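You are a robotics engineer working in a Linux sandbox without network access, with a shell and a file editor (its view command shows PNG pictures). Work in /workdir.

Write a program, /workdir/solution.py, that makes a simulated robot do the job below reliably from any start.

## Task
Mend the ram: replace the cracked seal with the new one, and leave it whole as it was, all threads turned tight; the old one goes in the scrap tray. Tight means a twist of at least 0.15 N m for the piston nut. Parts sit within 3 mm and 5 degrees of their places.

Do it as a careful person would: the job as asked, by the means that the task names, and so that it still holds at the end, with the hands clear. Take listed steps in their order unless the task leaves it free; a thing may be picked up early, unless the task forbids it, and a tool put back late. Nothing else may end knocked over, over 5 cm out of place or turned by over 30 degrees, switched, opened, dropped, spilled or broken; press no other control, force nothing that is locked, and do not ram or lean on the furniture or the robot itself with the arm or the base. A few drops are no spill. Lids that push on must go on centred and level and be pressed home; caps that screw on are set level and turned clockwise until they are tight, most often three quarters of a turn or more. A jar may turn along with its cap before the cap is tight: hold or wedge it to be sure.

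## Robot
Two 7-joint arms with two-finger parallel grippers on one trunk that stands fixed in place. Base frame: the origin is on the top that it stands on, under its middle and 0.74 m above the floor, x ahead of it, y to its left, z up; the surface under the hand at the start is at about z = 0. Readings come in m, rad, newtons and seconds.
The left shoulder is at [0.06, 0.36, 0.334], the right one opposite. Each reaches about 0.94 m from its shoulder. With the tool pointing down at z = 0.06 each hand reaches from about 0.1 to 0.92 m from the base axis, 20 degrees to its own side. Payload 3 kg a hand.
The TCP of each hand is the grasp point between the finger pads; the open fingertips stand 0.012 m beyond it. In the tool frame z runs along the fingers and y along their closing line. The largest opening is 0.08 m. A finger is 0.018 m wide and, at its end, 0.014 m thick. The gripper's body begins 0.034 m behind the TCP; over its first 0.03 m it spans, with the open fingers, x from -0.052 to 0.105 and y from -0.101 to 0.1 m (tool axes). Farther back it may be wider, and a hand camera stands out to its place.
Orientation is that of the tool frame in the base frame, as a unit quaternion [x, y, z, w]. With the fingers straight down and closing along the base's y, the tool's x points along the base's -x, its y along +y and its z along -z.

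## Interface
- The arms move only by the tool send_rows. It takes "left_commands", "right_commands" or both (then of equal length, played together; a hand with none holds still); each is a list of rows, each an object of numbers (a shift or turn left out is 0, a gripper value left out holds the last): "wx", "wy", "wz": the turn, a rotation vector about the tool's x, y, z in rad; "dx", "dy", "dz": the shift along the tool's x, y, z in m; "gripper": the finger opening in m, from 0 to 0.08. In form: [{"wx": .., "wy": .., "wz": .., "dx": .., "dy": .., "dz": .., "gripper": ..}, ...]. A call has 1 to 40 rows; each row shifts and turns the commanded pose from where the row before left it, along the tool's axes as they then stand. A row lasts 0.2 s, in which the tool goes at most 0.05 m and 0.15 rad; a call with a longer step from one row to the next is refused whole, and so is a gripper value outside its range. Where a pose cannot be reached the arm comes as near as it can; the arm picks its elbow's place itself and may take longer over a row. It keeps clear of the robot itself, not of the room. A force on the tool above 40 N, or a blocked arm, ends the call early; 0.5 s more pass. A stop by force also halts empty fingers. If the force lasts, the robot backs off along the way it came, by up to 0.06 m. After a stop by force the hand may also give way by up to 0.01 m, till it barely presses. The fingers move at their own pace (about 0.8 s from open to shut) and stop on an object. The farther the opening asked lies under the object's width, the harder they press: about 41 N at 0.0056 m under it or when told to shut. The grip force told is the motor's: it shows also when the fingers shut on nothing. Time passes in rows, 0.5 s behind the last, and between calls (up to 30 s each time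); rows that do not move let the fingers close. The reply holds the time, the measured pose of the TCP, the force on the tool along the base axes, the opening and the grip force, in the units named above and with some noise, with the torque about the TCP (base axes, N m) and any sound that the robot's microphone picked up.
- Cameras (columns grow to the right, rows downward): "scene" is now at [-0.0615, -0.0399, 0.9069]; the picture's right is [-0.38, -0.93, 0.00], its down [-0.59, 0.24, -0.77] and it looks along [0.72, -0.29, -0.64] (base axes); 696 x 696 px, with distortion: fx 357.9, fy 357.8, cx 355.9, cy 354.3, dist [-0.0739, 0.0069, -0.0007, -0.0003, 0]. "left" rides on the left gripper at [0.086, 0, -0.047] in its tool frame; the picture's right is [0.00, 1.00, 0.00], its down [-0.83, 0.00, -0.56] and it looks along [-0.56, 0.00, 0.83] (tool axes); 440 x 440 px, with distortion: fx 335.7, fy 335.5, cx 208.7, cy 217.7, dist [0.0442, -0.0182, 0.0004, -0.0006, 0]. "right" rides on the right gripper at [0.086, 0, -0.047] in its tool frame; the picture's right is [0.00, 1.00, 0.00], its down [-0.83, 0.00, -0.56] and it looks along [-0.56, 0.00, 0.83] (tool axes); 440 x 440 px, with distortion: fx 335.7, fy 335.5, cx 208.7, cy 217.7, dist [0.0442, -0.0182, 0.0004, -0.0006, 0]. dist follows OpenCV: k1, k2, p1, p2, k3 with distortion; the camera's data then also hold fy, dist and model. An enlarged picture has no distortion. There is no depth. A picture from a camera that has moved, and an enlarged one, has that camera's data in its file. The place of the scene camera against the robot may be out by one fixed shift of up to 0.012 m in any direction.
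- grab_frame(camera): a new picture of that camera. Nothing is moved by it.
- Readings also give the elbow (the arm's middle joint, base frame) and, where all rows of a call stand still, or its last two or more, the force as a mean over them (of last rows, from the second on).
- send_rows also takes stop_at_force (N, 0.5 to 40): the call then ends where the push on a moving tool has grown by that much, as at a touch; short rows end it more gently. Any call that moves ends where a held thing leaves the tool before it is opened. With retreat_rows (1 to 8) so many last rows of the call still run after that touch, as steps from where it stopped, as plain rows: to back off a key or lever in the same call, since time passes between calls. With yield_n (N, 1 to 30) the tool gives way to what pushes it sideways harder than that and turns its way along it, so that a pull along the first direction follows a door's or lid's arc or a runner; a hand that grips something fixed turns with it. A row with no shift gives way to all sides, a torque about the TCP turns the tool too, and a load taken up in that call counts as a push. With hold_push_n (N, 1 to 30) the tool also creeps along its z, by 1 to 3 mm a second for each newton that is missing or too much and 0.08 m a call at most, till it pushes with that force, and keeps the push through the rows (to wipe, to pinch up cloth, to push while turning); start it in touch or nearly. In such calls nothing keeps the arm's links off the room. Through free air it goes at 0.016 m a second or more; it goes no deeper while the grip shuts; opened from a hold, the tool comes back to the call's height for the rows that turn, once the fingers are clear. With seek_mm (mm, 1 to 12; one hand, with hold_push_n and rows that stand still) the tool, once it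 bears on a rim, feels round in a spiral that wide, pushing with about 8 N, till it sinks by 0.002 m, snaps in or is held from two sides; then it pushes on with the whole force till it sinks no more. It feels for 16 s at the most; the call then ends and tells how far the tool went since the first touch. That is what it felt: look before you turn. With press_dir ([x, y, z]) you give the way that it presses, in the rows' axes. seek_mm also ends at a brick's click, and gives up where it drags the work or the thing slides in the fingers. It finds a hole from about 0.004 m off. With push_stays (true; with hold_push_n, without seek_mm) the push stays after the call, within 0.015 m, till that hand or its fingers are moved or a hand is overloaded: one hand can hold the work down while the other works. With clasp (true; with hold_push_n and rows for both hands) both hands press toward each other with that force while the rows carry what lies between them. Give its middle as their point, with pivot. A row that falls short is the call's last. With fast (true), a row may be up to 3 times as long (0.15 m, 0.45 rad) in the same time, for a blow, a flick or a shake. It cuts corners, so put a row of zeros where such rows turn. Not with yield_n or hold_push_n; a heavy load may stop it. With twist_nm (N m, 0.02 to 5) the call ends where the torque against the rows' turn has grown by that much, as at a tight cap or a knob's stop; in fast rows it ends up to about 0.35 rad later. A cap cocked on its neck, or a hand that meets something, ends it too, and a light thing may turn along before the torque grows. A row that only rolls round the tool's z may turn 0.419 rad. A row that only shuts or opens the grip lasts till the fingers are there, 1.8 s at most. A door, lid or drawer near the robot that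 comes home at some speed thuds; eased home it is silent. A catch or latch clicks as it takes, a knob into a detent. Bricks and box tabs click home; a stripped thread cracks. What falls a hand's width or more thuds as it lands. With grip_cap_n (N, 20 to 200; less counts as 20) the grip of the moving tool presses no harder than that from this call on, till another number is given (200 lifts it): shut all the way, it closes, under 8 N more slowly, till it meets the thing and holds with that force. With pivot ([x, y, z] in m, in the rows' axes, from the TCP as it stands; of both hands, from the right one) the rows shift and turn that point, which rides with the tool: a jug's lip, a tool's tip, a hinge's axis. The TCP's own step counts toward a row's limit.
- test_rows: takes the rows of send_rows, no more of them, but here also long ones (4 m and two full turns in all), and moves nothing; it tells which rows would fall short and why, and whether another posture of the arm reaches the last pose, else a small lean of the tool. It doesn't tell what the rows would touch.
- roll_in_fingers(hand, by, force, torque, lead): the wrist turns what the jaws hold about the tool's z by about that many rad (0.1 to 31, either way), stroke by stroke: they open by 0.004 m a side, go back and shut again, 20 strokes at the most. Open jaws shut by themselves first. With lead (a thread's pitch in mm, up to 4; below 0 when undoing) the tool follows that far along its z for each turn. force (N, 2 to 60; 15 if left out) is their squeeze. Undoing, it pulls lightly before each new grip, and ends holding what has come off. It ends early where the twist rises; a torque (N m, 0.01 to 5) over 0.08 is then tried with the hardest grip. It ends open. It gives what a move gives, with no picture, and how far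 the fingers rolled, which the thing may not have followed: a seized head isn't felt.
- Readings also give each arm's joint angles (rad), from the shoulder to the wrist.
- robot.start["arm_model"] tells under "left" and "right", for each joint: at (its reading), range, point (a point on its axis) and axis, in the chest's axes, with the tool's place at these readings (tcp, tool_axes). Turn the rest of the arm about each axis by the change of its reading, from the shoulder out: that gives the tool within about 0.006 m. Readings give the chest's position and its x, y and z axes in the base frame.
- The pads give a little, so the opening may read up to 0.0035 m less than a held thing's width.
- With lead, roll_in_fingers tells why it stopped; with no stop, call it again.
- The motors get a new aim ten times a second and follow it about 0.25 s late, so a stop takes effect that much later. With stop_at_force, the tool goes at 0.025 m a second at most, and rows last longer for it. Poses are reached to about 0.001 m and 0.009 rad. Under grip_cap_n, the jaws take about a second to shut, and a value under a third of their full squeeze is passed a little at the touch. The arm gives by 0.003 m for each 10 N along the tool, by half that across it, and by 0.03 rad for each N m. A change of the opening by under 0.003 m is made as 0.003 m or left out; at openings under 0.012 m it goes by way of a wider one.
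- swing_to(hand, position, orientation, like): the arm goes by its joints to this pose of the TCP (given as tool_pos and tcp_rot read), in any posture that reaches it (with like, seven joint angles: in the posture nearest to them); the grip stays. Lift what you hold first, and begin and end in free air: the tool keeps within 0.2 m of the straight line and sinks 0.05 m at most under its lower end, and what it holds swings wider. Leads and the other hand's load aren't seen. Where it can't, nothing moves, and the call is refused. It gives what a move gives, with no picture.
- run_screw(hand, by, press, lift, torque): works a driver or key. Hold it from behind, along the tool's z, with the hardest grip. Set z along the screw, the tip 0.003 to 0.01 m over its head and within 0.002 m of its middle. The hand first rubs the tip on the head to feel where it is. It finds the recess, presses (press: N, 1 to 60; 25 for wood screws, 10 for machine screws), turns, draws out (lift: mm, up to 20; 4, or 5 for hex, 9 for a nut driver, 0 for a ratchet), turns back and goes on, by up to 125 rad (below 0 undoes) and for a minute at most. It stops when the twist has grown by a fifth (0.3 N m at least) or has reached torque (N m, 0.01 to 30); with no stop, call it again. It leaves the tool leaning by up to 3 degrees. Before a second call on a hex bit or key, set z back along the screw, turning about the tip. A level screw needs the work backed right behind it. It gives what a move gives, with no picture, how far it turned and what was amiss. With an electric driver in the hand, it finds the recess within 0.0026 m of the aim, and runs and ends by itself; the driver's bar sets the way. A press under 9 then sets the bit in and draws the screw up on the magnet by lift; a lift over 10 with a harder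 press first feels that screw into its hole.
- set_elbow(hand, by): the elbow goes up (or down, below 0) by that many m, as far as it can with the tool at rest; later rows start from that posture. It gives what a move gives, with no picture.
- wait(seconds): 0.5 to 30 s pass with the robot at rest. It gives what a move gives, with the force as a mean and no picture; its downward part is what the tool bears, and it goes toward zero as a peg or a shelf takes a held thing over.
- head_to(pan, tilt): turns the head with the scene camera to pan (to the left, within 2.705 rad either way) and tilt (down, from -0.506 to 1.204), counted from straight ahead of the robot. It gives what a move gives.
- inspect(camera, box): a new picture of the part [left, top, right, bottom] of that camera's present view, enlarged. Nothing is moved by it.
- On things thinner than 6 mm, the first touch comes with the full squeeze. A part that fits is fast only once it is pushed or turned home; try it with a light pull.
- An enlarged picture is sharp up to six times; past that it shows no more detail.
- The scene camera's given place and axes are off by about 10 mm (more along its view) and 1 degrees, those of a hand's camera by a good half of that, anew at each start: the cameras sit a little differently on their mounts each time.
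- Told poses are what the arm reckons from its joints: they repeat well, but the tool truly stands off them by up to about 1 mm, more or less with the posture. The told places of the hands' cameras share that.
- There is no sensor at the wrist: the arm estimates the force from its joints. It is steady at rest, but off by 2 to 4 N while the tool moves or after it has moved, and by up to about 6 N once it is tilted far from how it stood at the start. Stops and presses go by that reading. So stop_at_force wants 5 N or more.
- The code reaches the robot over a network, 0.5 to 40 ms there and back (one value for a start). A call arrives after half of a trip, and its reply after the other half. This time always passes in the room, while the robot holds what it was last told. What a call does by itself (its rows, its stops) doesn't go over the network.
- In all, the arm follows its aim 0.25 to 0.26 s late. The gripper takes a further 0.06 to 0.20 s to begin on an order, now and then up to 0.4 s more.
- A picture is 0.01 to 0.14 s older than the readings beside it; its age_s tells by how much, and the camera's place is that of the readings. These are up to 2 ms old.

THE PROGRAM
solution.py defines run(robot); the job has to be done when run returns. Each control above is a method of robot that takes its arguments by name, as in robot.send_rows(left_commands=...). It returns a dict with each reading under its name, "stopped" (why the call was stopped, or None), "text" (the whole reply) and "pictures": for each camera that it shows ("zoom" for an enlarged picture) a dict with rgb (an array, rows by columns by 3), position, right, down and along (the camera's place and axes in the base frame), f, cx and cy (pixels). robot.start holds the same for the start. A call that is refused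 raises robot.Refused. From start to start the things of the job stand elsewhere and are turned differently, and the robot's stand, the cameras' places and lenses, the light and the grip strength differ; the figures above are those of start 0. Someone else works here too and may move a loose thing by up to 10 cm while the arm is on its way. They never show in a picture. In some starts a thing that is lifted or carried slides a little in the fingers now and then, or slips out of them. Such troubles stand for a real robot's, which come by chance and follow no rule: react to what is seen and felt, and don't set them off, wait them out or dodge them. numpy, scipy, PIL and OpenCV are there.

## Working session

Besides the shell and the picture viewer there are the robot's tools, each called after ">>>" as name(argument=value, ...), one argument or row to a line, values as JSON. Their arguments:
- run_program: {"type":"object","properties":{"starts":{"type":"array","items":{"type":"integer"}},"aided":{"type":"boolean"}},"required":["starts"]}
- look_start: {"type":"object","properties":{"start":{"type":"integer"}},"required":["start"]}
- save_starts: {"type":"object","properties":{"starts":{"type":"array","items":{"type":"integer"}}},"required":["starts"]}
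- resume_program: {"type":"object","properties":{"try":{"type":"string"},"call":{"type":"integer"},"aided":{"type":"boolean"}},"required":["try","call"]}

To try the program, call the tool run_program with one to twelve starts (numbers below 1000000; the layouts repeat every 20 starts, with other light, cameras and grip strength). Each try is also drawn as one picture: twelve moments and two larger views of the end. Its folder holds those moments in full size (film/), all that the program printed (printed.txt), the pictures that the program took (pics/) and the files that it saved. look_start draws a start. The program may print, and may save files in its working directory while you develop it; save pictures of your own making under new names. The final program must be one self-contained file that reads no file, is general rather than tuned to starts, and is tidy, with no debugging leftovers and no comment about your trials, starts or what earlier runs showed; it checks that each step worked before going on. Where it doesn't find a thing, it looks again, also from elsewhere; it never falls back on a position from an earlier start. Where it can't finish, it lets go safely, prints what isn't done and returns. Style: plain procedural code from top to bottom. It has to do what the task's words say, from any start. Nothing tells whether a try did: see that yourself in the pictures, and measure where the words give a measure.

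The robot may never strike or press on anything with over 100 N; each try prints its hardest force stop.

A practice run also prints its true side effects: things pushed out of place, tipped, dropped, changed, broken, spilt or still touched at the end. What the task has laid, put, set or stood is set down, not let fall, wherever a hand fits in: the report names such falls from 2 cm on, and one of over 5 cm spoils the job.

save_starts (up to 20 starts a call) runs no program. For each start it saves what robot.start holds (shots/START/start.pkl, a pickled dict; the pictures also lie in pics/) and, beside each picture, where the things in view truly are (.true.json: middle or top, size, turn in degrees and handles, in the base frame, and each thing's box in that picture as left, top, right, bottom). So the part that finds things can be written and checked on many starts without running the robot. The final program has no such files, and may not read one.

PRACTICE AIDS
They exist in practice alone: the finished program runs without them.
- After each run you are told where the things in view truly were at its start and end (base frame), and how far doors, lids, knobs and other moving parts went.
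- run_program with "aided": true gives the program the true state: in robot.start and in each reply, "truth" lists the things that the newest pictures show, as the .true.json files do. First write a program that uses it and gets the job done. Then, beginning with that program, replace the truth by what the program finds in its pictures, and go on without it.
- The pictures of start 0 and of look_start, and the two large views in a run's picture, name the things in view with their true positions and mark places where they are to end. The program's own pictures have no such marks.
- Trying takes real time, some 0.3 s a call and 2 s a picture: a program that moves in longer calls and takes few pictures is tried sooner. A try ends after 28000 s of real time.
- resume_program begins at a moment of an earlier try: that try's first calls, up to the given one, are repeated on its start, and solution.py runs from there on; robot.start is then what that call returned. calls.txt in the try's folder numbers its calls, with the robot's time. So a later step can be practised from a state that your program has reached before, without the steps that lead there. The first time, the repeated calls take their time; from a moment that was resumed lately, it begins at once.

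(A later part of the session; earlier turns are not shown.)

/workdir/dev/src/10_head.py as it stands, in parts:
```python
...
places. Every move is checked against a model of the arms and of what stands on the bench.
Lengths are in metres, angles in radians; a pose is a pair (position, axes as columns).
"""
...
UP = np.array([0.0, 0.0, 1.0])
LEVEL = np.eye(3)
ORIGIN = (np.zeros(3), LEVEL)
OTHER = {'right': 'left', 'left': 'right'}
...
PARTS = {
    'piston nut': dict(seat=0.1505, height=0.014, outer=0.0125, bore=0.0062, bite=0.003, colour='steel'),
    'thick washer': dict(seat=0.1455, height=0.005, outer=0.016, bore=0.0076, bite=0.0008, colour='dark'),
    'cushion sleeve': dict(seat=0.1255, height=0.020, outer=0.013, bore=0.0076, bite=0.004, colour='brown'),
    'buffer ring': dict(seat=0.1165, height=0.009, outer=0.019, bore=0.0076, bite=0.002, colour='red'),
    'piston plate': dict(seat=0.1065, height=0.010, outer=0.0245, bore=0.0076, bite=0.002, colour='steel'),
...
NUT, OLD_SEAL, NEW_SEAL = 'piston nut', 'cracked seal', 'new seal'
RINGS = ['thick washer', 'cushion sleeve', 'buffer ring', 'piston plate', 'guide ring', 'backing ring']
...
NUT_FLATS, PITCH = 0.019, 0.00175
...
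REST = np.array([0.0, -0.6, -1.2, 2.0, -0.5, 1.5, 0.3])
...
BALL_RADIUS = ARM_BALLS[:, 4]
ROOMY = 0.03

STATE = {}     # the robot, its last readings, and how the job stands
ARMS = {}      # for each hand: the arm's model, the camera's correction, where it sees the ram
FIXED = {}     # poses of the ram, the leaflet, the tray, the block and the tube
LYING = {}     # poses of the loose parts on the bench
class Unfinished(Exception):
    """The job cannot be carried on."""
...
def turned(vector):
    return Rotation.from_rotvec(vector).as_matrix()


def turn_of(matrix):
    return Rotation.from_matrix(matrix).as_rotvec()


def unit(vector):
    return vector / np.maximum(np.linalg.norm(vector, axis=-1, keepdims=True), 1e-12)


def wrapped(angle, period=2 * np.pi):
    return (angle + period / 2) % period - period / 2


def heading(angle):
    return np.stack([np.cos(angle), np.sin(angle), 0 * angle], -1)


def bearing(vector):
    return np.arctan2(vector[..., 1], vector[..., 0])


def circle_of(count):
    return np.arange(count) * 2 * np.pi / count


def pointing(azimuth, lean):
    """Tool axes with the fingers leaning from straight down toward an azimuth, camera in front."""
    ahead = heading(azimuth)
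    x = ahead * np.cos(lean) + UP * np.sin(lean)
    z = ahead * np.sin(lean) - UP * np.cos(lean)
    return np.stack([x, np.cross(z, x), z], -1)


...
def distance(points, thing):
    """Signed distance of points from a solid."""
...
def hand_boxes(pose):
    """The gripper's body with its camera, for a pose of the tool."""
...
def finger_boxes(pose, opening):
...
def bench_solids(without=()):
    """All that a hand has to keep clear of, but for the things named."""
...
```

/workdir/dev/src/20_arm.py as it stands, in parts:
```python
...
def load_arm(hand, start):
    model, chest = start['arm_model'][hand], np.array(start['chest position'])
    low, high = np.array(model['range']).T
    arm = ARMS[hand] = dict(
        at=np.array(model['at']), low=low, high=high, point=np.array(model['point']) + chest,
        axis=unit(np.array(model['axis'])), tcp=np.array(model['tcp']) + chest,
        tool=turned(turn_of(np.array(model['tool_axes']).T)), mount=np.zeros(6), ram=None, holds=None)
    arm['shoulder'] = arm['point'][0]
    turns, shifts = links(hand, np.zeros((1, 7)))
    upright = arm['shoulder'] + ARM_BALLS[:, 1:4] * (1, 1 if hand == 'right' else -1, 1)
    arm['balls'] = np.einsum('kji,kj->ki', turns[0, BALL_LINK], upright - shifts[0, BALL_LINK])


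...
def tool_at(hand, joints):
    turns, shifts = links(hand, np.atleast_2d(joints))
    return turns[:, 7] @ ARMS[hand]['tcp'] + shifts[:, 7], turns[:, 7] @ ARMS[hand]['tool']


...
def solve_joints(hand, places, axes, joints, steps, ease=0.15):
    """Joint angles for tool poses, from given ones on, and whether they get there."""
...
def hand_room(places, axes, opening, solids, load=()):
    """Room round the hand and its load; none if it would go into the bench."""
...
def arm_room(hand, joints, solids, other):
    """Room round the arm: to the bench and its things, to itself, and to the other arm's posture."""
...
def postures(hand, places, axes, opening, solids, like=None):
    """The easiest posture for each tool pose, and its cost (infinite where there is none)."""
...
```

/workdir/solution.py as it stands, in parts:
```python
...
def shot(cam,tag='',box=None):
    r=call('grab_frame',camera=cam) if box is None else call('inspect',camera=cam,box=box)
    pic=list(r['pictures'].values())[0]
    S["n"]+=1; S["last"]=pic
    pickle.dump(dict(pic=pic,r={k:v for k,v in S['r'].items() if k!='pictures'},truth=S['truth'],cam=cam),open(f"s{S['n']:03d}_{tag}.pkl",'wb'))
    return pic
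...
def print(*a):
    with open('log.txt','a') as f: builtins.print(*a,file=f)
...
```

```bash
cd /workdir/dev/src; cat > 30_move.py <<'E'

# ---------------------------------------------------------------- moving

def call(control, **arguments):
    reply = getattr(STATE['robot'], control)(**arguments)
    if 'left_tool_pos' in reply:
        STATE['readings'] = reply
    return reply


def pose_of(hand):
    readings = STATE['readings']
    return np.array(readings[hand + '_tool_pos']), Rotation.from_quat(readings[hand + '_tcp_rot']).as_matrix()


def joints_of(hand):
    return np.array(STATE['readings'][hand + '_joint angles'])


def opening_of(hand):
    return STATE['readings'][hand + '_opening']


def shifted(pose, vector):
    return pose[0] + vector, pose[1]


def line(start, end, step=0.035, long_way=False):
    """Poses from one (left out) to another; the turn about the vertical goes the short or the long way."""
    spin = wrapped(bearing(end[1][:, 1]) - bearing(start[1][:, 1]))
    spin -= 2 * np.pi * np.sign(spin) * long_way
    rest = turn_of(start[1].T @ turned(-UP * spin) @ end[1])
    count = int(np.ceil(max(np.linalg.norm(end[0] - start[0]) / step, (abs(spin) + np.linalg.norm(rest)) / 0.14, 1e-3)))
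    return [(start[0] + (end[0] - start[0]) * share, turned(UP * spin * share) @ start[1] @ turned(rest * share))
            for share in np.arange(1, count + 1) / count]


def rows_through(poses):
    return [dict(zip(('dx', 'dy', 'dz', 'wx', 'wy', 'wz'), map(float, [*(b[0] - a[0]) @ a[1], *turn_of(a[1].T @ b[1])])))
            for a, b in zip(poses, poses[1:])]


def send(hand, rows, **options):
    """Plays rows; tells whether they ran to their end."""
    for first in range(0, len(rows), 40):
        if call('send_rows', **{hand + '_commands': rows[first:first + 40]}, **options)['stopped']:
            return False
    return True


def within_reach(hand, poses):
    """The robot's own word on a path that begins where the hand is."""
    rows = rows_through(poses[:-1:len(poses) // 39 + 1] + poses[-1:])
    return 'fall short' not in call('test_rows', **{hand + '_commands': rows})['text']


def move(hand, goal, step=0.03, **options):
    start = pose_of(hand)
    return send(hand, rows_through([start] + line(start, goal, step)) + [{}], **options)


def lift(hand, height, step=0.03, **options):
    return move(hand, shifted(pose_of(hand), UP * height), step, **options)


def settle(hand, goal, within=0.0003):
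    """Takes out what the arm falls short of a pose."""
    for _ in range(4):
        place, axes = pose_of(hand)
        if np.linalg.norm(goal[0] - place) < within and np.linalg.norm(turn_of(axes.T @ goal[1])) < 0.012:
            break
        move(hand, goal, 0.01)


def open_to(hand, opening):
    send(hand, [{'gripper': float(min(opening, 0.08))}])
    ARMS[hand]['holds'] = None


def load_of(hand):
    """Points round the part that the hand holds, in tool axes."""
    if not ARMS[hand]['holds']:
        return []
    name, (place, axes) = ARMS[hand]['holds']
    rim = PARTS[name]['outer'] * heading(circle_of(16))
    return [place + (rim * size + UP * side * PARTS[name]['height'] / 2) @ axes.T for side in (1, -1) for size in (1, 0.5)]


def surroundings(hand, without=()):
    other = pose_of(OTHER[hand])
    return bench_solids(without) + hand_boxes(other) + finger_boxes(other, opening_of(OTHER[hand]))


def follow(hand, joints, poses, solids, room=0.0):
    """The posture at the end of a path, or None where the arm can't follow it freely."""
    places, axes = map(np.array, zip(*poses))
    rooms = hand_room(places, axes, opening_of(hand), solids, load_of(hand))
    if rooms.min() < min(room, rooms[0] - 0.001, max(rooms[-1] - 0.001, 0)):
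        return None
    track = [joints]
    for k in range(1, len(poses)):
        following, there = solve_joints(hand, places[k:k + 1], axes[k:k + 1], [track[-1]], 4, 0.02)
        if not there[0] or np.abs(following[0] - track[-1]).max() > 0.7:
            return None
        track.append(following[0])
    rooms = arm_room(hand, np.array(track), solids, joints_of(OTHER[hand]))
    return track[-1] if rooms.min() > min(-0.005, rooms[0] - 0.002) else None


def glide(hand, goal, joints):
    """Goes up, across and down to a pose, as low as there is room; tells whether it got there."""
    start, solids = pose_of(hand), surroundings(hand)
    floor = max(start[0][2], goal[0][2])
    for long_way, height in itertools.product((False, True), [0.0, floor] + [z for z in (0.08, 0.13, 0.21, 0.26, 0.33, 0.4) if z > floor]):
        over = [shifted(pose, UP * max(height - pose[0][2], 0)) for pose in (start, goal)]
        path = [start] + line(start, over[0]) + [over[0]] + line(over[0], over[1], long_way=long_way) + [over[1]] + line(over[1], goal)
        end = follow(hand, joints_of(hand), path, solids, 0.012)
        if end is not None and np.abs(end - joints).max() < 1.5 and within_reach(hand, path):
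            return send(hand, rows_through(path)) and np.linalg.norm(pose_of(hand)[0] - goal[0]) < 0.01
    return False


def ways_up(hand, pose, joints):
    """Paths from a pose up into free air, with the posture at their end."""
    outward = heading(bearing(pose[0] - ARMS[hand]['shoulder']))
    solids = surroundings(hand)
    for height, out in itertools.product((0.35, 0.3), (0.0, -0.08, 0.08, -0.16)):
        half = shifted(pose, UP * max(0.0, 0.12 - pose[0][2]))
        top = shifted(pose, UP * max(0.0, height - pose[0][2]) + outward * out)
        path = [pose] + line(pose, half) + line(half, top)
        end = follow(hand, joints, path, solids)
        if end is not None:
            yield path, end


def swing(hand, goal, joints):
    """Goes by the joints to a pose in free air."""
    between = np.linspace(joints_of(hand), joints, 30)
    if hand_room(*tool_at(hand, between), 0.08, bench_solids()).min() < 0:
        return False
    try:
        return not call('swing_to', hand=hand, position=goal[0].tolist(), like=joints.tolist(),
                        orientation=Rotation.from_matrix(goal[1]).as_quat().tolist())['stopped']
    except STATE['robot'].Refused:
        return False


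def rise(hand):
    """Brings the hand up into free air."""
    if pose_of(hand)[0][2] > 0.33:
        return True
    for path, _ in ways_up(hand, pose_of(hand), joints_of(hand)):
        if within_reach(hand, path):
            return send(hand, rows_through(path))
    return False


def ready_posture(hand, turn):
    joints = np.array([turn, -0.3, 0.0, 1.9, 0.0, 1.5, 0.0])
    return tuple(value[0] for value in tool_at(hand, joints)), joints


def travel(hand, goal, joints):
    """Takes the hand to a pose, in about the given posture; tells whether it got there."""
    load = ARMS[hand]['holds']
    if glide(hand, goal, joints):
        return True
    if (load and not still_holds(hand)) or not rise(hand):
        return False
    for path, top in itertools.islice(ways_up(hand, goal, joints), 2):
        if swing(hand, path[-1], top) or (swing(hand, *ready_posture(hand, (top[0] + joints_of(hand)[0]) / 2)) and swing(hand, path[-1], top)):
            return glide(hand, goal, joints)
    return False


def rest(hand):
    """Takes the arm off to its side, out of the work and out of the head's view."""
    goal = tuple(value[0] for value in tool_at(hand, REST))
    if np.abs(joints_of(hand) - REST).max() < 0.3:
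        return
    if not rise(hand):
        lift(hand, 0.33 - pose_of(hand)[0][2], stop_at_force=10)
    if not (swing(hand, goal, REST) or (swing(hand, *ready_posture(hand, 0.0)) and swing(hand, goal, REST))):
        raise Unfinished(f'the {hand} arm finds no way to its side')


def still_holds(hand):
    load = ARMS[hand]['holds']
    if load and STATE['readings'][hand + '_grasp_force'] > 8 and opening_of(hand) > 1.2 * PARTS[load[0]]['outer']:
        return True
    ARMS[hand]['holds'] = None
    return False

E
cat > 40_see.py <<'E'

# ---------------------------------------------------------------- pictures

def picture(camera, box=None):
    """A new picture as log colours, with its camera and what of the hand is in the way."""
    reply = call('grab_frame', camera=camera) if box is None else call('inspect', camera=camera, box=box)
    return view_of(camera, next(iter(reply['pictures'].values())))


def view_of(camera, shot):
    colours = np.log(cv2.GaussianBlur(np.asarray(shot['rgb'], np.float32), (0, 0), 0.8) + 12)
    tool = ORIGIN if camera == 'scene' else pose_of(camera)
    screens = [] if camera == 'scene' else finger_boxes(tool, opening_of(camera) - 0.003)
    return dict(camera=camera, colours=colours, focal=np.array([shot['f'], shot.get('fy', shot['f'])]),
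                centre=np.array([shot['cx'], shot['cy']]), lens=np.array(shot.get('dist', [0.0] * 5)),
                place=np.array(shot['position']), tool=tool[1], screens=screens, fields={},
                axes=turned(turn_of(np.column_stack([shot['right'], shot['down'], shot['along']]))))


def eye_of(view, change=0.0):
    """The camera's pose, corrected for how it sits on its mount."""
    mount = MOUNT[view['camera']] + change
    return view['place'] + view['tool'] @ mount[:3], turned(view['tool'] @ mount[3:]) @ view['axes']


def project(view, points, eye=None):
    place, axes = eye or eye_of(view)
    local = (points - place) @ axes
    depth = np.maximum(local[..., 2], 0.01)
    x, y = np.clip(local[..., 0] / depth, -1.6, 1.6), np.clip(local[..., 1] / depth, -1.6, 1.6)
    k1, k2, p1, p2, _ = view['lens']
    square = x * x + y * y
    swell = 1 + square * (k1 + k2 * square)
    return np.stack([x * swell + 2 * p1 * x * y + p2 * (square + 2 * x * x),
                     y * swell + 2 * p2 * x * y + p1 * (square + 2 * y * y)], -1) * view['focal'] + view['centre']


def in_frame(view, pixels):
    return ((pixels > 3) & (pixels < len(view['colours']) - 4)).all(-1)


def sample(image, pixels):
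    """Values of an image at pixels (two axes of them); zero outside."""
    return cv2.remap(image, np.ascontiguousarray(pixels, np.float32), None, cv2.INTER_LINEAR)


def pixels_per_metre(view, place):
    eye = eye_of(view)
    return view['focal'][0] / max((place - eye[0]) @ eye[1][:, 2], 0.05)


def close_up(place, radius, view):
    """An enlarged picture from the head of what lies round a place in a full one."""
    size = len(view['colours'])
    half = np.clip(radius * pixels_per_metre(view, place), size / 12, size / 2)
    middle = np.clip(project(view, place), half, size - half)
    return picture('scene', [int(value) for value in (*(middle - half), *(middle + half))])


def in_sight(eye, points, solids):
    """Which points have nothing between them and a camera's place."""
    length = np.linalg.norm(eye - points, axis=-1)
    way, free = (eye - points) / length[:, None], np.ones(len(points), bool)
    for thing in solids:
        size = np.linalg.norm(thing['half'] + [thing['radius'], thing['radius'], 0])
        nearest = ((thing['middle'] - points) * way).sum(1)
        near = free & (np.linalg.norm(points + way * nearest[:, None] - thing['middle'], axis=1) < size)
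        if near.any():
            steps = np.clip(nearest[near, None] + np.linspace(-size, size, 60), 0.001, length[near, None])
            free[near] = (distance(points[near, None] + steps[..., None] * way[near, None], thing) > -0.0004).all(1)
    return free


def tones(view, colours):
    """Redness, blueness and lightness of log colours, counted from those of the bench's wood."""
    red, green, blue = np.moveaxis(colours - WOOD[view['camera']], -1, 0)
    return red - green, blue - green, green


def has_colour(view, colour):
    """A picture that is 1 where the view has a colour."""
    if colour not in view['fields']:
        red, blue, light = tones(view, cv2.GaussianBlur(view['colours'], (0, 0), 0.8))
        grey = (red < -0.1) & (red > -0.5) & (blue > 0.17) & (blue < 0.68)
        view['fields'][colour] = {
            'wood': (np.abs(red - 0.02) < 0.12) & (blue > -0.2) & (blue < 0.15) & (np.abs(light + 0.1) < 0.6),
            'blue': (red < -0.42) & (blue > 0.58), 'red': (red > 0.45) & (blue > 0.12),
            'orange': (red > 0.3) & (blue < 0.0), 'brown': (red > -0.1) & (red < 0.4) & (blue < 0.15),
            'steel': grey, 'dark': grey & (light < -0.25), 'white': grey & (light > 0.05)}[colour].astype(np.float32)
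    return view['fields'][colour]


def learn_wood(view, middle):
    spots = grid_round(middle, 0.3, 0.01)
    pixels = project(view, spots)
    colours = sample(view['colours'], pixels[None])[0][in_frame(view, pixels)]
    warmth = colours[:, 0] - colours[:, 2]
    low, high = np.percentile(warmth, (50, 90))
    WOOD[view['camera']] = np.median(colours[(warmth >= low) & (warmth <= high)], 0)


def grid_round(middle, radius, step):
    ticks = np.arange(-round(radius / step), round(radius / step) + 1) * step
    spots = np.stack(np.broadcast_arrays(ticks[:, None], ticks[None], 0.0), -1).reshape(-1, 3)
    return middle + spots[np.linalg.norm(spots, axis=1) <= radius + 1e-9]


# ---------------------------------------------------------------- outlines, and laying them on pictures

def rim(radius, height, count, middle=(0, 0)):
    """An outline is an array of points, each with the edge's direction."""
    angles = circle_of(count)
    return np.stack([radius * heading(angles) + (*middle, height), heading(angles + np.pi / 2)], 1)


def polygon(corners, count):
    corners = np.array(corners, float)
    sides = np.roll(corners, -1, 0) - corners
    points = corners[:, None] + sides[:, None] * np.linspace(0.12, 0.88, count)[:, None]
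    return np.stack([points, np.broadcast_to(unit(sides)[:, None], points.shape)], 2).reshape(-1, 2, 3)


def oblong(x, y, height, count, middle=(0, 0)):
    return polygon(np.array([(x, y, 0), (-x, y, 0), (-x, -y, 0), (x, -y, 0)]) + (*middle, height), count)


def hexagon(height, count):
    return polygon(NUT_FLATS / np.sqrt(3) * heading(circle_of(6) + np.pi / 6) + UP * height, count)


def placed(outline, pose):
    return outline @ pose[1].T + [pose[0], (0, 0, 0)]


def edge_field(view, blur):
    """How clearly, and which way, edges run at each pixel (as a doubled angle)."""
    if blur not in view['fields']:
        down, across = np.gradient(view['colours'], axis=(0, 1))
        xx, yy, xy = (across * across).sum(2), (down * down).sum(2), (across * down).sum(2)
        field = np.dstack([yy - xx, -2 * xy]) / (xx + yy + EDGE ** 2)[..., None]
        view['fields'][blur] = cv2.GaussianBlur(field, (0, 0), blur)
    return view['fields'][blur]


def edge_scores(view, outline, places, axes, slack):
    """For one turn and many places: how well an outline lies on edges, give or take some slack."""
    field = edge_field(view, round(max(0.6, 0.5 * slack * pixels_per_metre(view, places.mean(0))), 1))
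    points, along = np.moveaxis(outline @ axes.T, 1, 0)
    scores = []
    for first in range(0, len(places), 4000):
        spots = places[first:first + 4000, None] + points
        pixels = project(view, spots)
        x, y = np.moveaxis(unit(project(view, spots + 1e-3 * along) - pixels), -1, 0)
        found = sample(field, pixels)
        scores.append((found[..., 0] * (x * x - y * y) + found[..., 1] * 2 * x * y).mean(1))
    return np.concatenate(scores)


def colour_shares(view, colour, points, places):
    return np.concatenate([sample(has_colour(view, colour), project(view, places[first:first + 4000, None] + points)).mean(1)
                           for first in range(0, len(places), 4000)])


def best_poses(view, outline, choices, slack, count, apart):
    """The few poses, some way apart, that lay an outline best. A choice is (places, axes)."""
    ranked = []
    for places, axes in choices:
        if len(places):
            scores = edge_scores(view, outline, places, axes, slack)
            ranked += [(scores[k], (places[k], axes)) for k in np.argsort(-scores)[:20]]
    poses = []
    for _, pose in sorted(ranked, key=lambda entry: -entry[0]):
        if len(poses) < count and all(np.linalg.norm(pose[0] - other[0]) + 0.025 * np.linalg.norm(pose[1][:, 2] - other[1][:, 2]) > apart
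                                      for other in poses):
            poses.append(pose)
    return poses


def match_edges(view, outline, eye, reach):
    """For each point of an outline: the nearest clear edge across it, its normal and its strength."""
    pixels = project(view, outline[:, 0], eye)
    along = unit(project(view, outline[:, 0] + 1e-4 * outline[:, 1], eye) - pixels)
    normals = along[:, ::-1] * (1, -1)
    steps = np.arange(-reach - 1, reach + 1.01, 0.5)
    across = np.clip(pixels[:, None] + steps[:, None] * normals[:, None], 0, len(view['colours']) - 1)
    profile = sample(view['colours'], across)
    slope = np.linalg.norm(profile[:, 2:] - profile[:, :-2], axis=2)
    sideways = np.linalg.norm(sample(view['colours'], across + along[:, None] / 2) - sample(view['colours'], across - along[:, None] / 2), axis=2)
    peak = (slope[:, 1:-1] >= np.maximum(slope[:, :-2], slope[:, 2:])) & (slope[:, 1:-1] > 1.7 * sideways[:, 2:-2])
    index = np.argmax(peak * np.sqrt(np.minimum(slope[:, 1:-1], 6 * EDGE)) * np.exp(-(steps[2:-2] / reach) ** 2), 1)
    each = np.arange(len(index))
    before, strength, after = (slope[each, index + k] for k in range(3))
    offset = steps[index + 2] + np.clip(0.25 * (before - after) / np.minimum(before - 2 * strength + after, -1e-6), -0.5, 0.5)
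    return pixels + offset[:, None] * normals, normals, strength * peak[each, index]


def fit(views, outline, body, pose, spread, slack, solids=(), frame=LEVEL):
    """Lays an outline on the edges of some views, and tells the pose, the share of the outline in
    sight that found an edge, and the share in sight.

    body(pose) gives the solids of the thing itself. spread is how far the pose may be off (shift
    and turn, in the axes of frame); six more numbers let the camera's mount be corrected too.
    """
    spread = np.pad(np.array(spread, float), (0, 12 - len(spread)))
    free, change = np.flatnonzero(spread), np.zeros(12)

    def pose_with(change):
        return pose[0] + frame @ change[:3], turned(frame @ change[3:6]) @ pose[1]

    def misses(change):
        points = placed(outline, pose_with(change))[:, 0]
        return np.concatenate([((project(view, points[seen], eye_of(view, change[6:])) - targets) * normals).sum(1)
                               for view, seen, targets, normals, _, _ in matches])

    for share in (1, 0.6, 0.35, 0.2, 0):
        edges, matches = placed(outline, pose_with(change)), []
        for view in views:
            eye, scale = eye_of(view, change[6:]), pixels_per_metre(view, pose[0])
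            seen = in_frame(view, project(view, edges[:, 0], eye))
            seen[seen] = in_sight(eye[0], edges[seen, 0], [*body(pose_with(change)), *solids, *view['screens']])
            if seen.any():
                reach = max(2.0, round(share * slack * scale), round(0.0007 * scale))
                matches.append((view, seen, *match_edges(view, edges[seen], eye, reach), np.full(seen.sum(), reach)))
        if not matches:
            return pose, 0.0, 0.0
        strength, reach = (np.concatenate([match[k] for match in matches]) for k in (4, 5))
        for _ in range(3):
            miss = misses(change)
            effect = np.column_stack([(misses(change + 1e-5 * np.eye(12)[k]) - miss) / 1e-5 for k in free])
            weight = np.minimum(strength / (2 * EDGE), 1) ** 2 / (1 + (3.5 * miss / reach) ** 2) / reach ** 2
            change[free] -= np.linalg.solve(effect.T @ (effect * weight[:, None]) + np.diag(spread[free] ** -2),
                                            effect.T @ (weight * miss) + change[free] / spread[free] ** 2)
    found = (np.abs(misses(change)) < 0.5 * reach) & (strength > 0.8 * EDGE)
    MOUNT[views[0]['camera']] += change[6:]
    return pose_with(change), found.mean(), len(found) / len(outline) / len(views)

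E
python - <<'E'
s=open('10_head.py').read()
s=s.replace("ROOMY = 0.03\n","ROOMY = 0.03   # more room than this is no better\nEDGE = 0.06    # change of log colour per pixel that makes an edge\n")
s=s.replace("ARMS = {}      # for each hand: the arm's model, the camera's correction, where it sees the ram\n","ARMS = {}      # for each hand: the arm's model, what it holds, where it finds the ram\nMOUNT = {}     # for each camera: its shift and turn on its mount\nWOOD = {}      # for each camera: the colour of the bench\n")
open('10_head.py','w').write(s)
s=open('20_arm.py').read().replace(" mount=np.zeros(6),","")
open('20_arm.py','w').write(s)
E
cat > 50_find.py <<'E'

# ---------------------------------------------------------------- finding things

def viewpoints(hand, place, distances, leans, outline=None):
    """Poses from which the hand's camera looks at a place, as (cost, pose, joints), easiest first."""
    azimuths = circle_of(24)
    axes = np.concatenate([pointing(azimuths, lean) for lean in np.radians(leans) for _ in distances])
    away = np.tile(np.repeat(distances, len(azimuths)), len(leans))[:, None]
    eyes = place - away * (axes @ (-0.6, 0, 0.8))
    places, solids = eyes - axes @ (0.086, 0, -0.047), bench_solids()
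    joints, cost = postures(hand, places, axes, 0.08, solids)
    if outline is not None:
        for k in np.flatnonzero(np.isfinite(cost)):
            cost[k] += 8 * (1 - in_sight(eyes[k], outline, solids).mean())
    return [(cost[k], (places[k], axes[k]), joints[k]) for k in np.argsort(cost) if np.isfinite(cost[k])]


def look_round(hand, choices, count, unlike):
    """Pictures from some of the viewpoints; unlike(pose, pose) tells how much a second one adds."""
    rest(OTHER[hand])
    views, taken, choices = [], [], list(choices)
    for _ in range(count + 4):
        if len(views) == count or not choices:
            break
        worth = [min([unlike(pose, other) for other in taken], default=0.0) - cost
                 - 0.1 * np.abs(joints - joints_of(hand)).max() for cost, pose, joints in choices]
        _, pose, joints = choices.pop(int(np.argmax(worth)))
        if travel(hand, pose, joints):
            call('wait', seconds=0.5)
            views.append(picture(hand))
            taken.append(pose)
    return views

E
cd ..; cat > hooks.py <<'E'


# ======== development hooks
import pickle, builtins, time, traceback
np.set_printoptions(precision=4, suppress=True, linewidth=200)
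DEV = dict(n=0, truth={}, t0=time.time())
def log(*a):
    with open('log.txt', 'a') as f: builtins.print(f"[{STATE.get('readings',{}).get('time',0):6.1f}]", *a, file=f)
def note(*a): log(*a)
_call = call
def call(control, **arguments):
    try: r = _call(control, **arguments)
    except STATE['robot'].Refused as e:
        log('REFUSED', control, str(e)[:200]); raise
    DEV['calls'] = DEV.get('calls', 0) + 1
    for t in r.get('truth', []):
        if t['name'] in ('guide ring', 'backing ring') and 0.065 < t['centre'][2] < 0.083 and 'ram' in FIXED and np.linalg.norm(np.array(t['centre'][:2]) - FIXED['ram'][0][:2]) < 0.02: continue
        DEV['truth'][t['name']] = t
    DEV['last truth'] = r.get('truth', [])
    extra = ' | '.join(l for l in r['text'].split('\n') if l.startswith(('stopped', 'heard', 'fingers', 'strokes')) or 'short' in l)
    if extra: log(f"   #{DEV['calls']} {control}: {extra[:330]}")
    return r
_view_of = view_of
def view_of(camera, shot):
    import sys
    DEV['n'] += 1; v = _view_of(camera, shot); f = sys._getframe(2); tag = f.f_code.co_name
    if tag in ('look_round', 'close_up'): tag = f.f_back.f_code.co_name
    v['n'] = DEV['n']
    pickle.dump(dict(pic=shot, cam=camera, r={k: x for k, x in STATE['readings'].items() if k != 'pictures'}, truth=DEV.get('last truth', []),
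                     FIXED=FIXED, LYING=LYING, MOUNT=MOUNT, WOOD=WOOD, ARMS=ARMS, STATE={k: x for k, x in STATE.items() if k not in ('robot', 'readings', 'free')}),
                open(f"s{DEV['n']:03d}_{tag}.pkl", 'wb'))
    return v
def traced(name):
    f = globals()[name]
    def g(*a, **k):
        t = time.time(); r = f(*a, **k)
        log(' ', name, a[0] if a and isinstance(a[0], str) else '', '->', r if isinstance(r, (bool, np.bool_)) else '', pose_of(a[0])[0], joints_of(a[0]), f'{time.time()-t:.0f}s'); return r
    globals()[name] = g
for _n in ('glide', 'swing'): traced(_n)
E
cat > e8.py <<'E'
def run(robot):
    STATE.update(robot=robot, readings=robot.start); STATE['on rod']=[NUT]+RINGS+[OLD_SEAL]
    for h in OTHER: load_arm(h, robot.start)
    for c in ('scene','left','right'): MOUNT[c]=np.zeros(6)
    d={t['name']:t for t in robot.start['truth']}
    P=lambda t:(np.array(t.get('centre',t.get('top')))*[1,1,0],turned(UP*np.radians(t['yaw'])))
    FIXED['ram']=P(d['piston nut']); FIXED['tray']=P(d['ram scrap']); c,R=P(d['leaflet']); FIXED['leaflet']=(c-R@[0,0.0965,0],R)
    for h in OTHER: rest(h)
    call('head_to',pan=-0.3,tilt=1.05); v=picture('scene'); close_up(FIXED['ram'][0],0.42,v)
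    seal=np.array(d['new seal']['centre'])
    for h in OTHER:
        ch=viewpoints(h,FIXED['ram'][0]+UP*0.08,(0.25,),(48,10))
        log(h,len(ch))
        look_round(h,ch,4,lambda a,b:1.5*np.linalg.norm(turn_of(a[1].T@b[1])))
        if h=='right':
            ch=viewpoints(h,FIXED['tray'][0],(0.3,),(48,30,10)); look_round(h,ch,1,None)
    ch={h:viewpoints(h,seal,(0.2,0.28),(48,30,10),seal+UP*0.005+0.025*heading(circle_of(12))) for h in OTHER}
    h=min(ch,key=lambda h:ch[h][0][0] if ch[h] else 99); log('seal',h,ch[h][0][0])
    look_round(h,ch[h],2,lambda a,b:4*min(0.6,np.linalg.norm((a[1]-b[1])@[-0.6,0,0.8])))
    rest(h)
E
cat > mk.sh <<'E'
#!/bin/bash
# mk.sh [final|dev] extra...
cd /workdir/dev; m=$1; shift
if [ $m = final ]; then cat src/*.py > ../solution.py; else cat src/*.py hooks.py "$@" > ../solution.py; fi
python -m py_compile ../solution.py && wc -l ../solution.py; rm -rf ../__pycache__
E
chmod +x mk.sh; ./mk.sh dev e8.py
```

```text
872 ../solution.py
```

>>> run_program(
  starts=[0,7,4],
  aided=true,
)

```text
start 0: the program ran to its end; ended at 90 s after 55 calls; force stops 0; side effects: none; picture: runs/014_start0/film.png
truly, at the start (base frame, m): piston body middle [0.55, -0.06, 0.083], turned 0.0 degrees; guide ring middle [0.55, -0.06, 0.072], turned 0.0 degrees; backing ring middle [0.55, -0.06, 0.079], turned 0.0 degrees; new seal middle [0.52, -0.183, 0.005], turned -76.0 degrees; backing ring middle [0.55, -0.06, 0.095], turned 0.0 degrees; guide ring middle [0.55, -0.06, 0.102], turned 0.0 degrees; piston plate middle [0.55, -0.06, 0.112], turned 0.0 degrees; buffer ring middle [0.55, -0.06, 0.121], turned 0.0 degrees; cushion sleeve middle [0.55, -0.06, 0.135], turned 0.0 degrees; thick washer middle [0.55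, -0.06, 0.148], turned 0.0 degrees; piston nut middle [0.55, -0.06, 0.157], turned 0.0 degrees; cracked seal middle [0.55, -0.06, 0.087], turned 0.0 degrees; ram scrap top [0.828, -0.108, 0.004], turned 26.0 degrees; leaflet middle [0.569, 0.271, 0.133], turned 18.0 degrees
truly, at the end (base frame, m): piston body middle [0.55, -0.06, 0.083], turned 0.0 degrees; guide ring middle [0.55, -0.06, 0.072], turned 0.0 degrees; backing ring middle [0.55, -0.06, 0.079], turned 0.0 degrees; new seal middle [0.52, -0.183, 0.005], turned -76.0 degrees; backing ring middle [0.55, -0.06, 0.095], turned 0.0 degrees; guide ring middle [0.55, -0.06, 0.102], turned 0.0 degrees; piston plate middle [0.55, -0.06, 0.112], turned 0.0 degrees; buffer ring middle [0.55, -0.06, 0.121], turned 0.0 degrees; cushion sleeve middle [0.55, -0.06, 0.135], turned 0.0 degrees; thick washer middle [0.55, -0.06, 0.148], turned 0.0 degrees; piston nut middle [0.55, -0.06, 0.157], turned 0.0 degrees; cracked seal middle [0.55, -0.06, 0.087], turned 0.0 degrees; ram scrap top [0.828, -0.108, 0.004], turned 26.0 degrees

start 7: the program ran to its end; ended at 79 s after 56 calls; force stops 0; side effects: none; picture: runs/014_start7/film.png
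truly, at the start (base frame, m): new seal middle [0.172, -0.012, 0.016], turned -97.0 degrees; guide ring middle [0.19, -0.15, 0.102], turned -90.0 degrees; piston plate middle [0.19, -0.15, 0.112], turned -90.0 degrees; buffer ring middle [0.19, -0.15, 0.121], turned -90.0 degrees; thick washer middle [0.19, -0.15, 0.148], turned -90.0 degrees; piston nut middle [0.19, -0.15, 0.157], turned -90.0 degrees; cracked seal middle [0.19, -0.15, 0.087], turned -90.0 degrees; ram scrap top [0.276, -0.37, 0.004], turned -123.0 degrees; scrap tray middle [0.276, -0.37, 0.016], turned -123.0 degrees; ram tube middle [0.56, -0.59, 0.049], turned 0.0 degrees; leaflet middle [0.546, -0.188, 0.133], turned -99.0 degrees
truly, at the end (base frame, m): piston body middle [0.19, -0.15, 0.083], turned -90.0 degrees; guide ring middle [0.19, -0.15, 0.072], turned -90.0 degrees; backing ring middle [0.19, -0.15, 0.079], turned -90.0 degrees; new seal middle [0.172, -0.012, 0.016], turned -97.0 degrees; backing ring middle [0.19, -0.15, 0.095], turned -90.0 degrees; guide ring middle [0.19, -0.15, 0.102], turned -90.0 degrees; piston plate middle [0.19, -0.15, 0.112], turned -90.0 degrees; buffer ring middle [0.19, -0.15, 0.121], turned -90.0 degrees; cushion sleeve middle [0.19, -0.15, 0.135], turned -90.0 degrees; thick washer middle [0.19, -0.15, 0.148], turned -90.0 degrees; piston nut middle [0.19, -0.15, 0.157], turned -90.0 degrees; cracked seal middle [0.19, -0.15, 0.087], turned -90.0 degrees; ram scrap top [0.276, -0.37, 0.004], turned -123.0 degrees

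start 4: the program ran to its end; ended at 94 s after 55 calls; force stops 0; side effects: none; picture: runs/014_start4/film.png
truly, at the start (base frame, m): new seal middle [0.054, -0.139, 0.016], turned -122.0 degrees; guide ring middle [0.276, -0.219, 0.102], turned -45.0 degrees; piston plate middle [0.276, -0.219, 0.112], turned -45.0 degrees; buffer ring middle [0.276, -0.219, 0.121], turned -45.0 degrees; cushion sleeve middle [0.276, -0.219, 0.135], turned -45.0 degrees; thick washer middle [0.276, -0.219, 0.148], turned -45.0 degrees; piston nut middle [0.276, -0.219, 0.157], turned -45.0 degrees; cracked seal middle [0.276, -0.219, 0.087], turned -45.0 degrees; ram scrap top [0.392, -0.535, 0.004], turned -48.0 degrees; scrap tray middle [0.392, -0.535, 0.016], turned -48.0 degrees; leaflet middle [0.428, -0.026, 0.133], turned -58.0 degrees
truly, at the end (base frame, m): piston body middle [0.276, -0.219, 0.083], turned -45.0 degrees; guide ring middle [0.276, -0.219, 0.072], turned -45.0 degrees; backing ring middle [0.276, -0.219, 0.079], turned -45.0 degrees; new seal middle [0.054, -0.139, 0.016], turned -122.0 degrees; backing ring middle [0.276, -0.219, 0.095], turned -45.0 degrees; guide ring middle [0.276, -0.219, 0.102], turned -45.0 degrees; piston plate middle [0.276, -0.219, 0.112], turned -45.0 degrees; buffer ring middle [0.276, -0.219, 0.121], turned -45.0 degrees; cushion sleeve middle [0.276, -0.219, 0.135], turned -45.0 degrees; thick washer middle [0.276, -0.219, 0.148], turned -45.0 degrees; piston nut middle [0.276, -0.219, 0.157], turned -45.0 degrees; cracked seal middle [0.276, -0.219, 0.087], turned -45.0 degrees; ram scrap top [0.392, -0.535, 0.004], turned -48.0 degrees
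```

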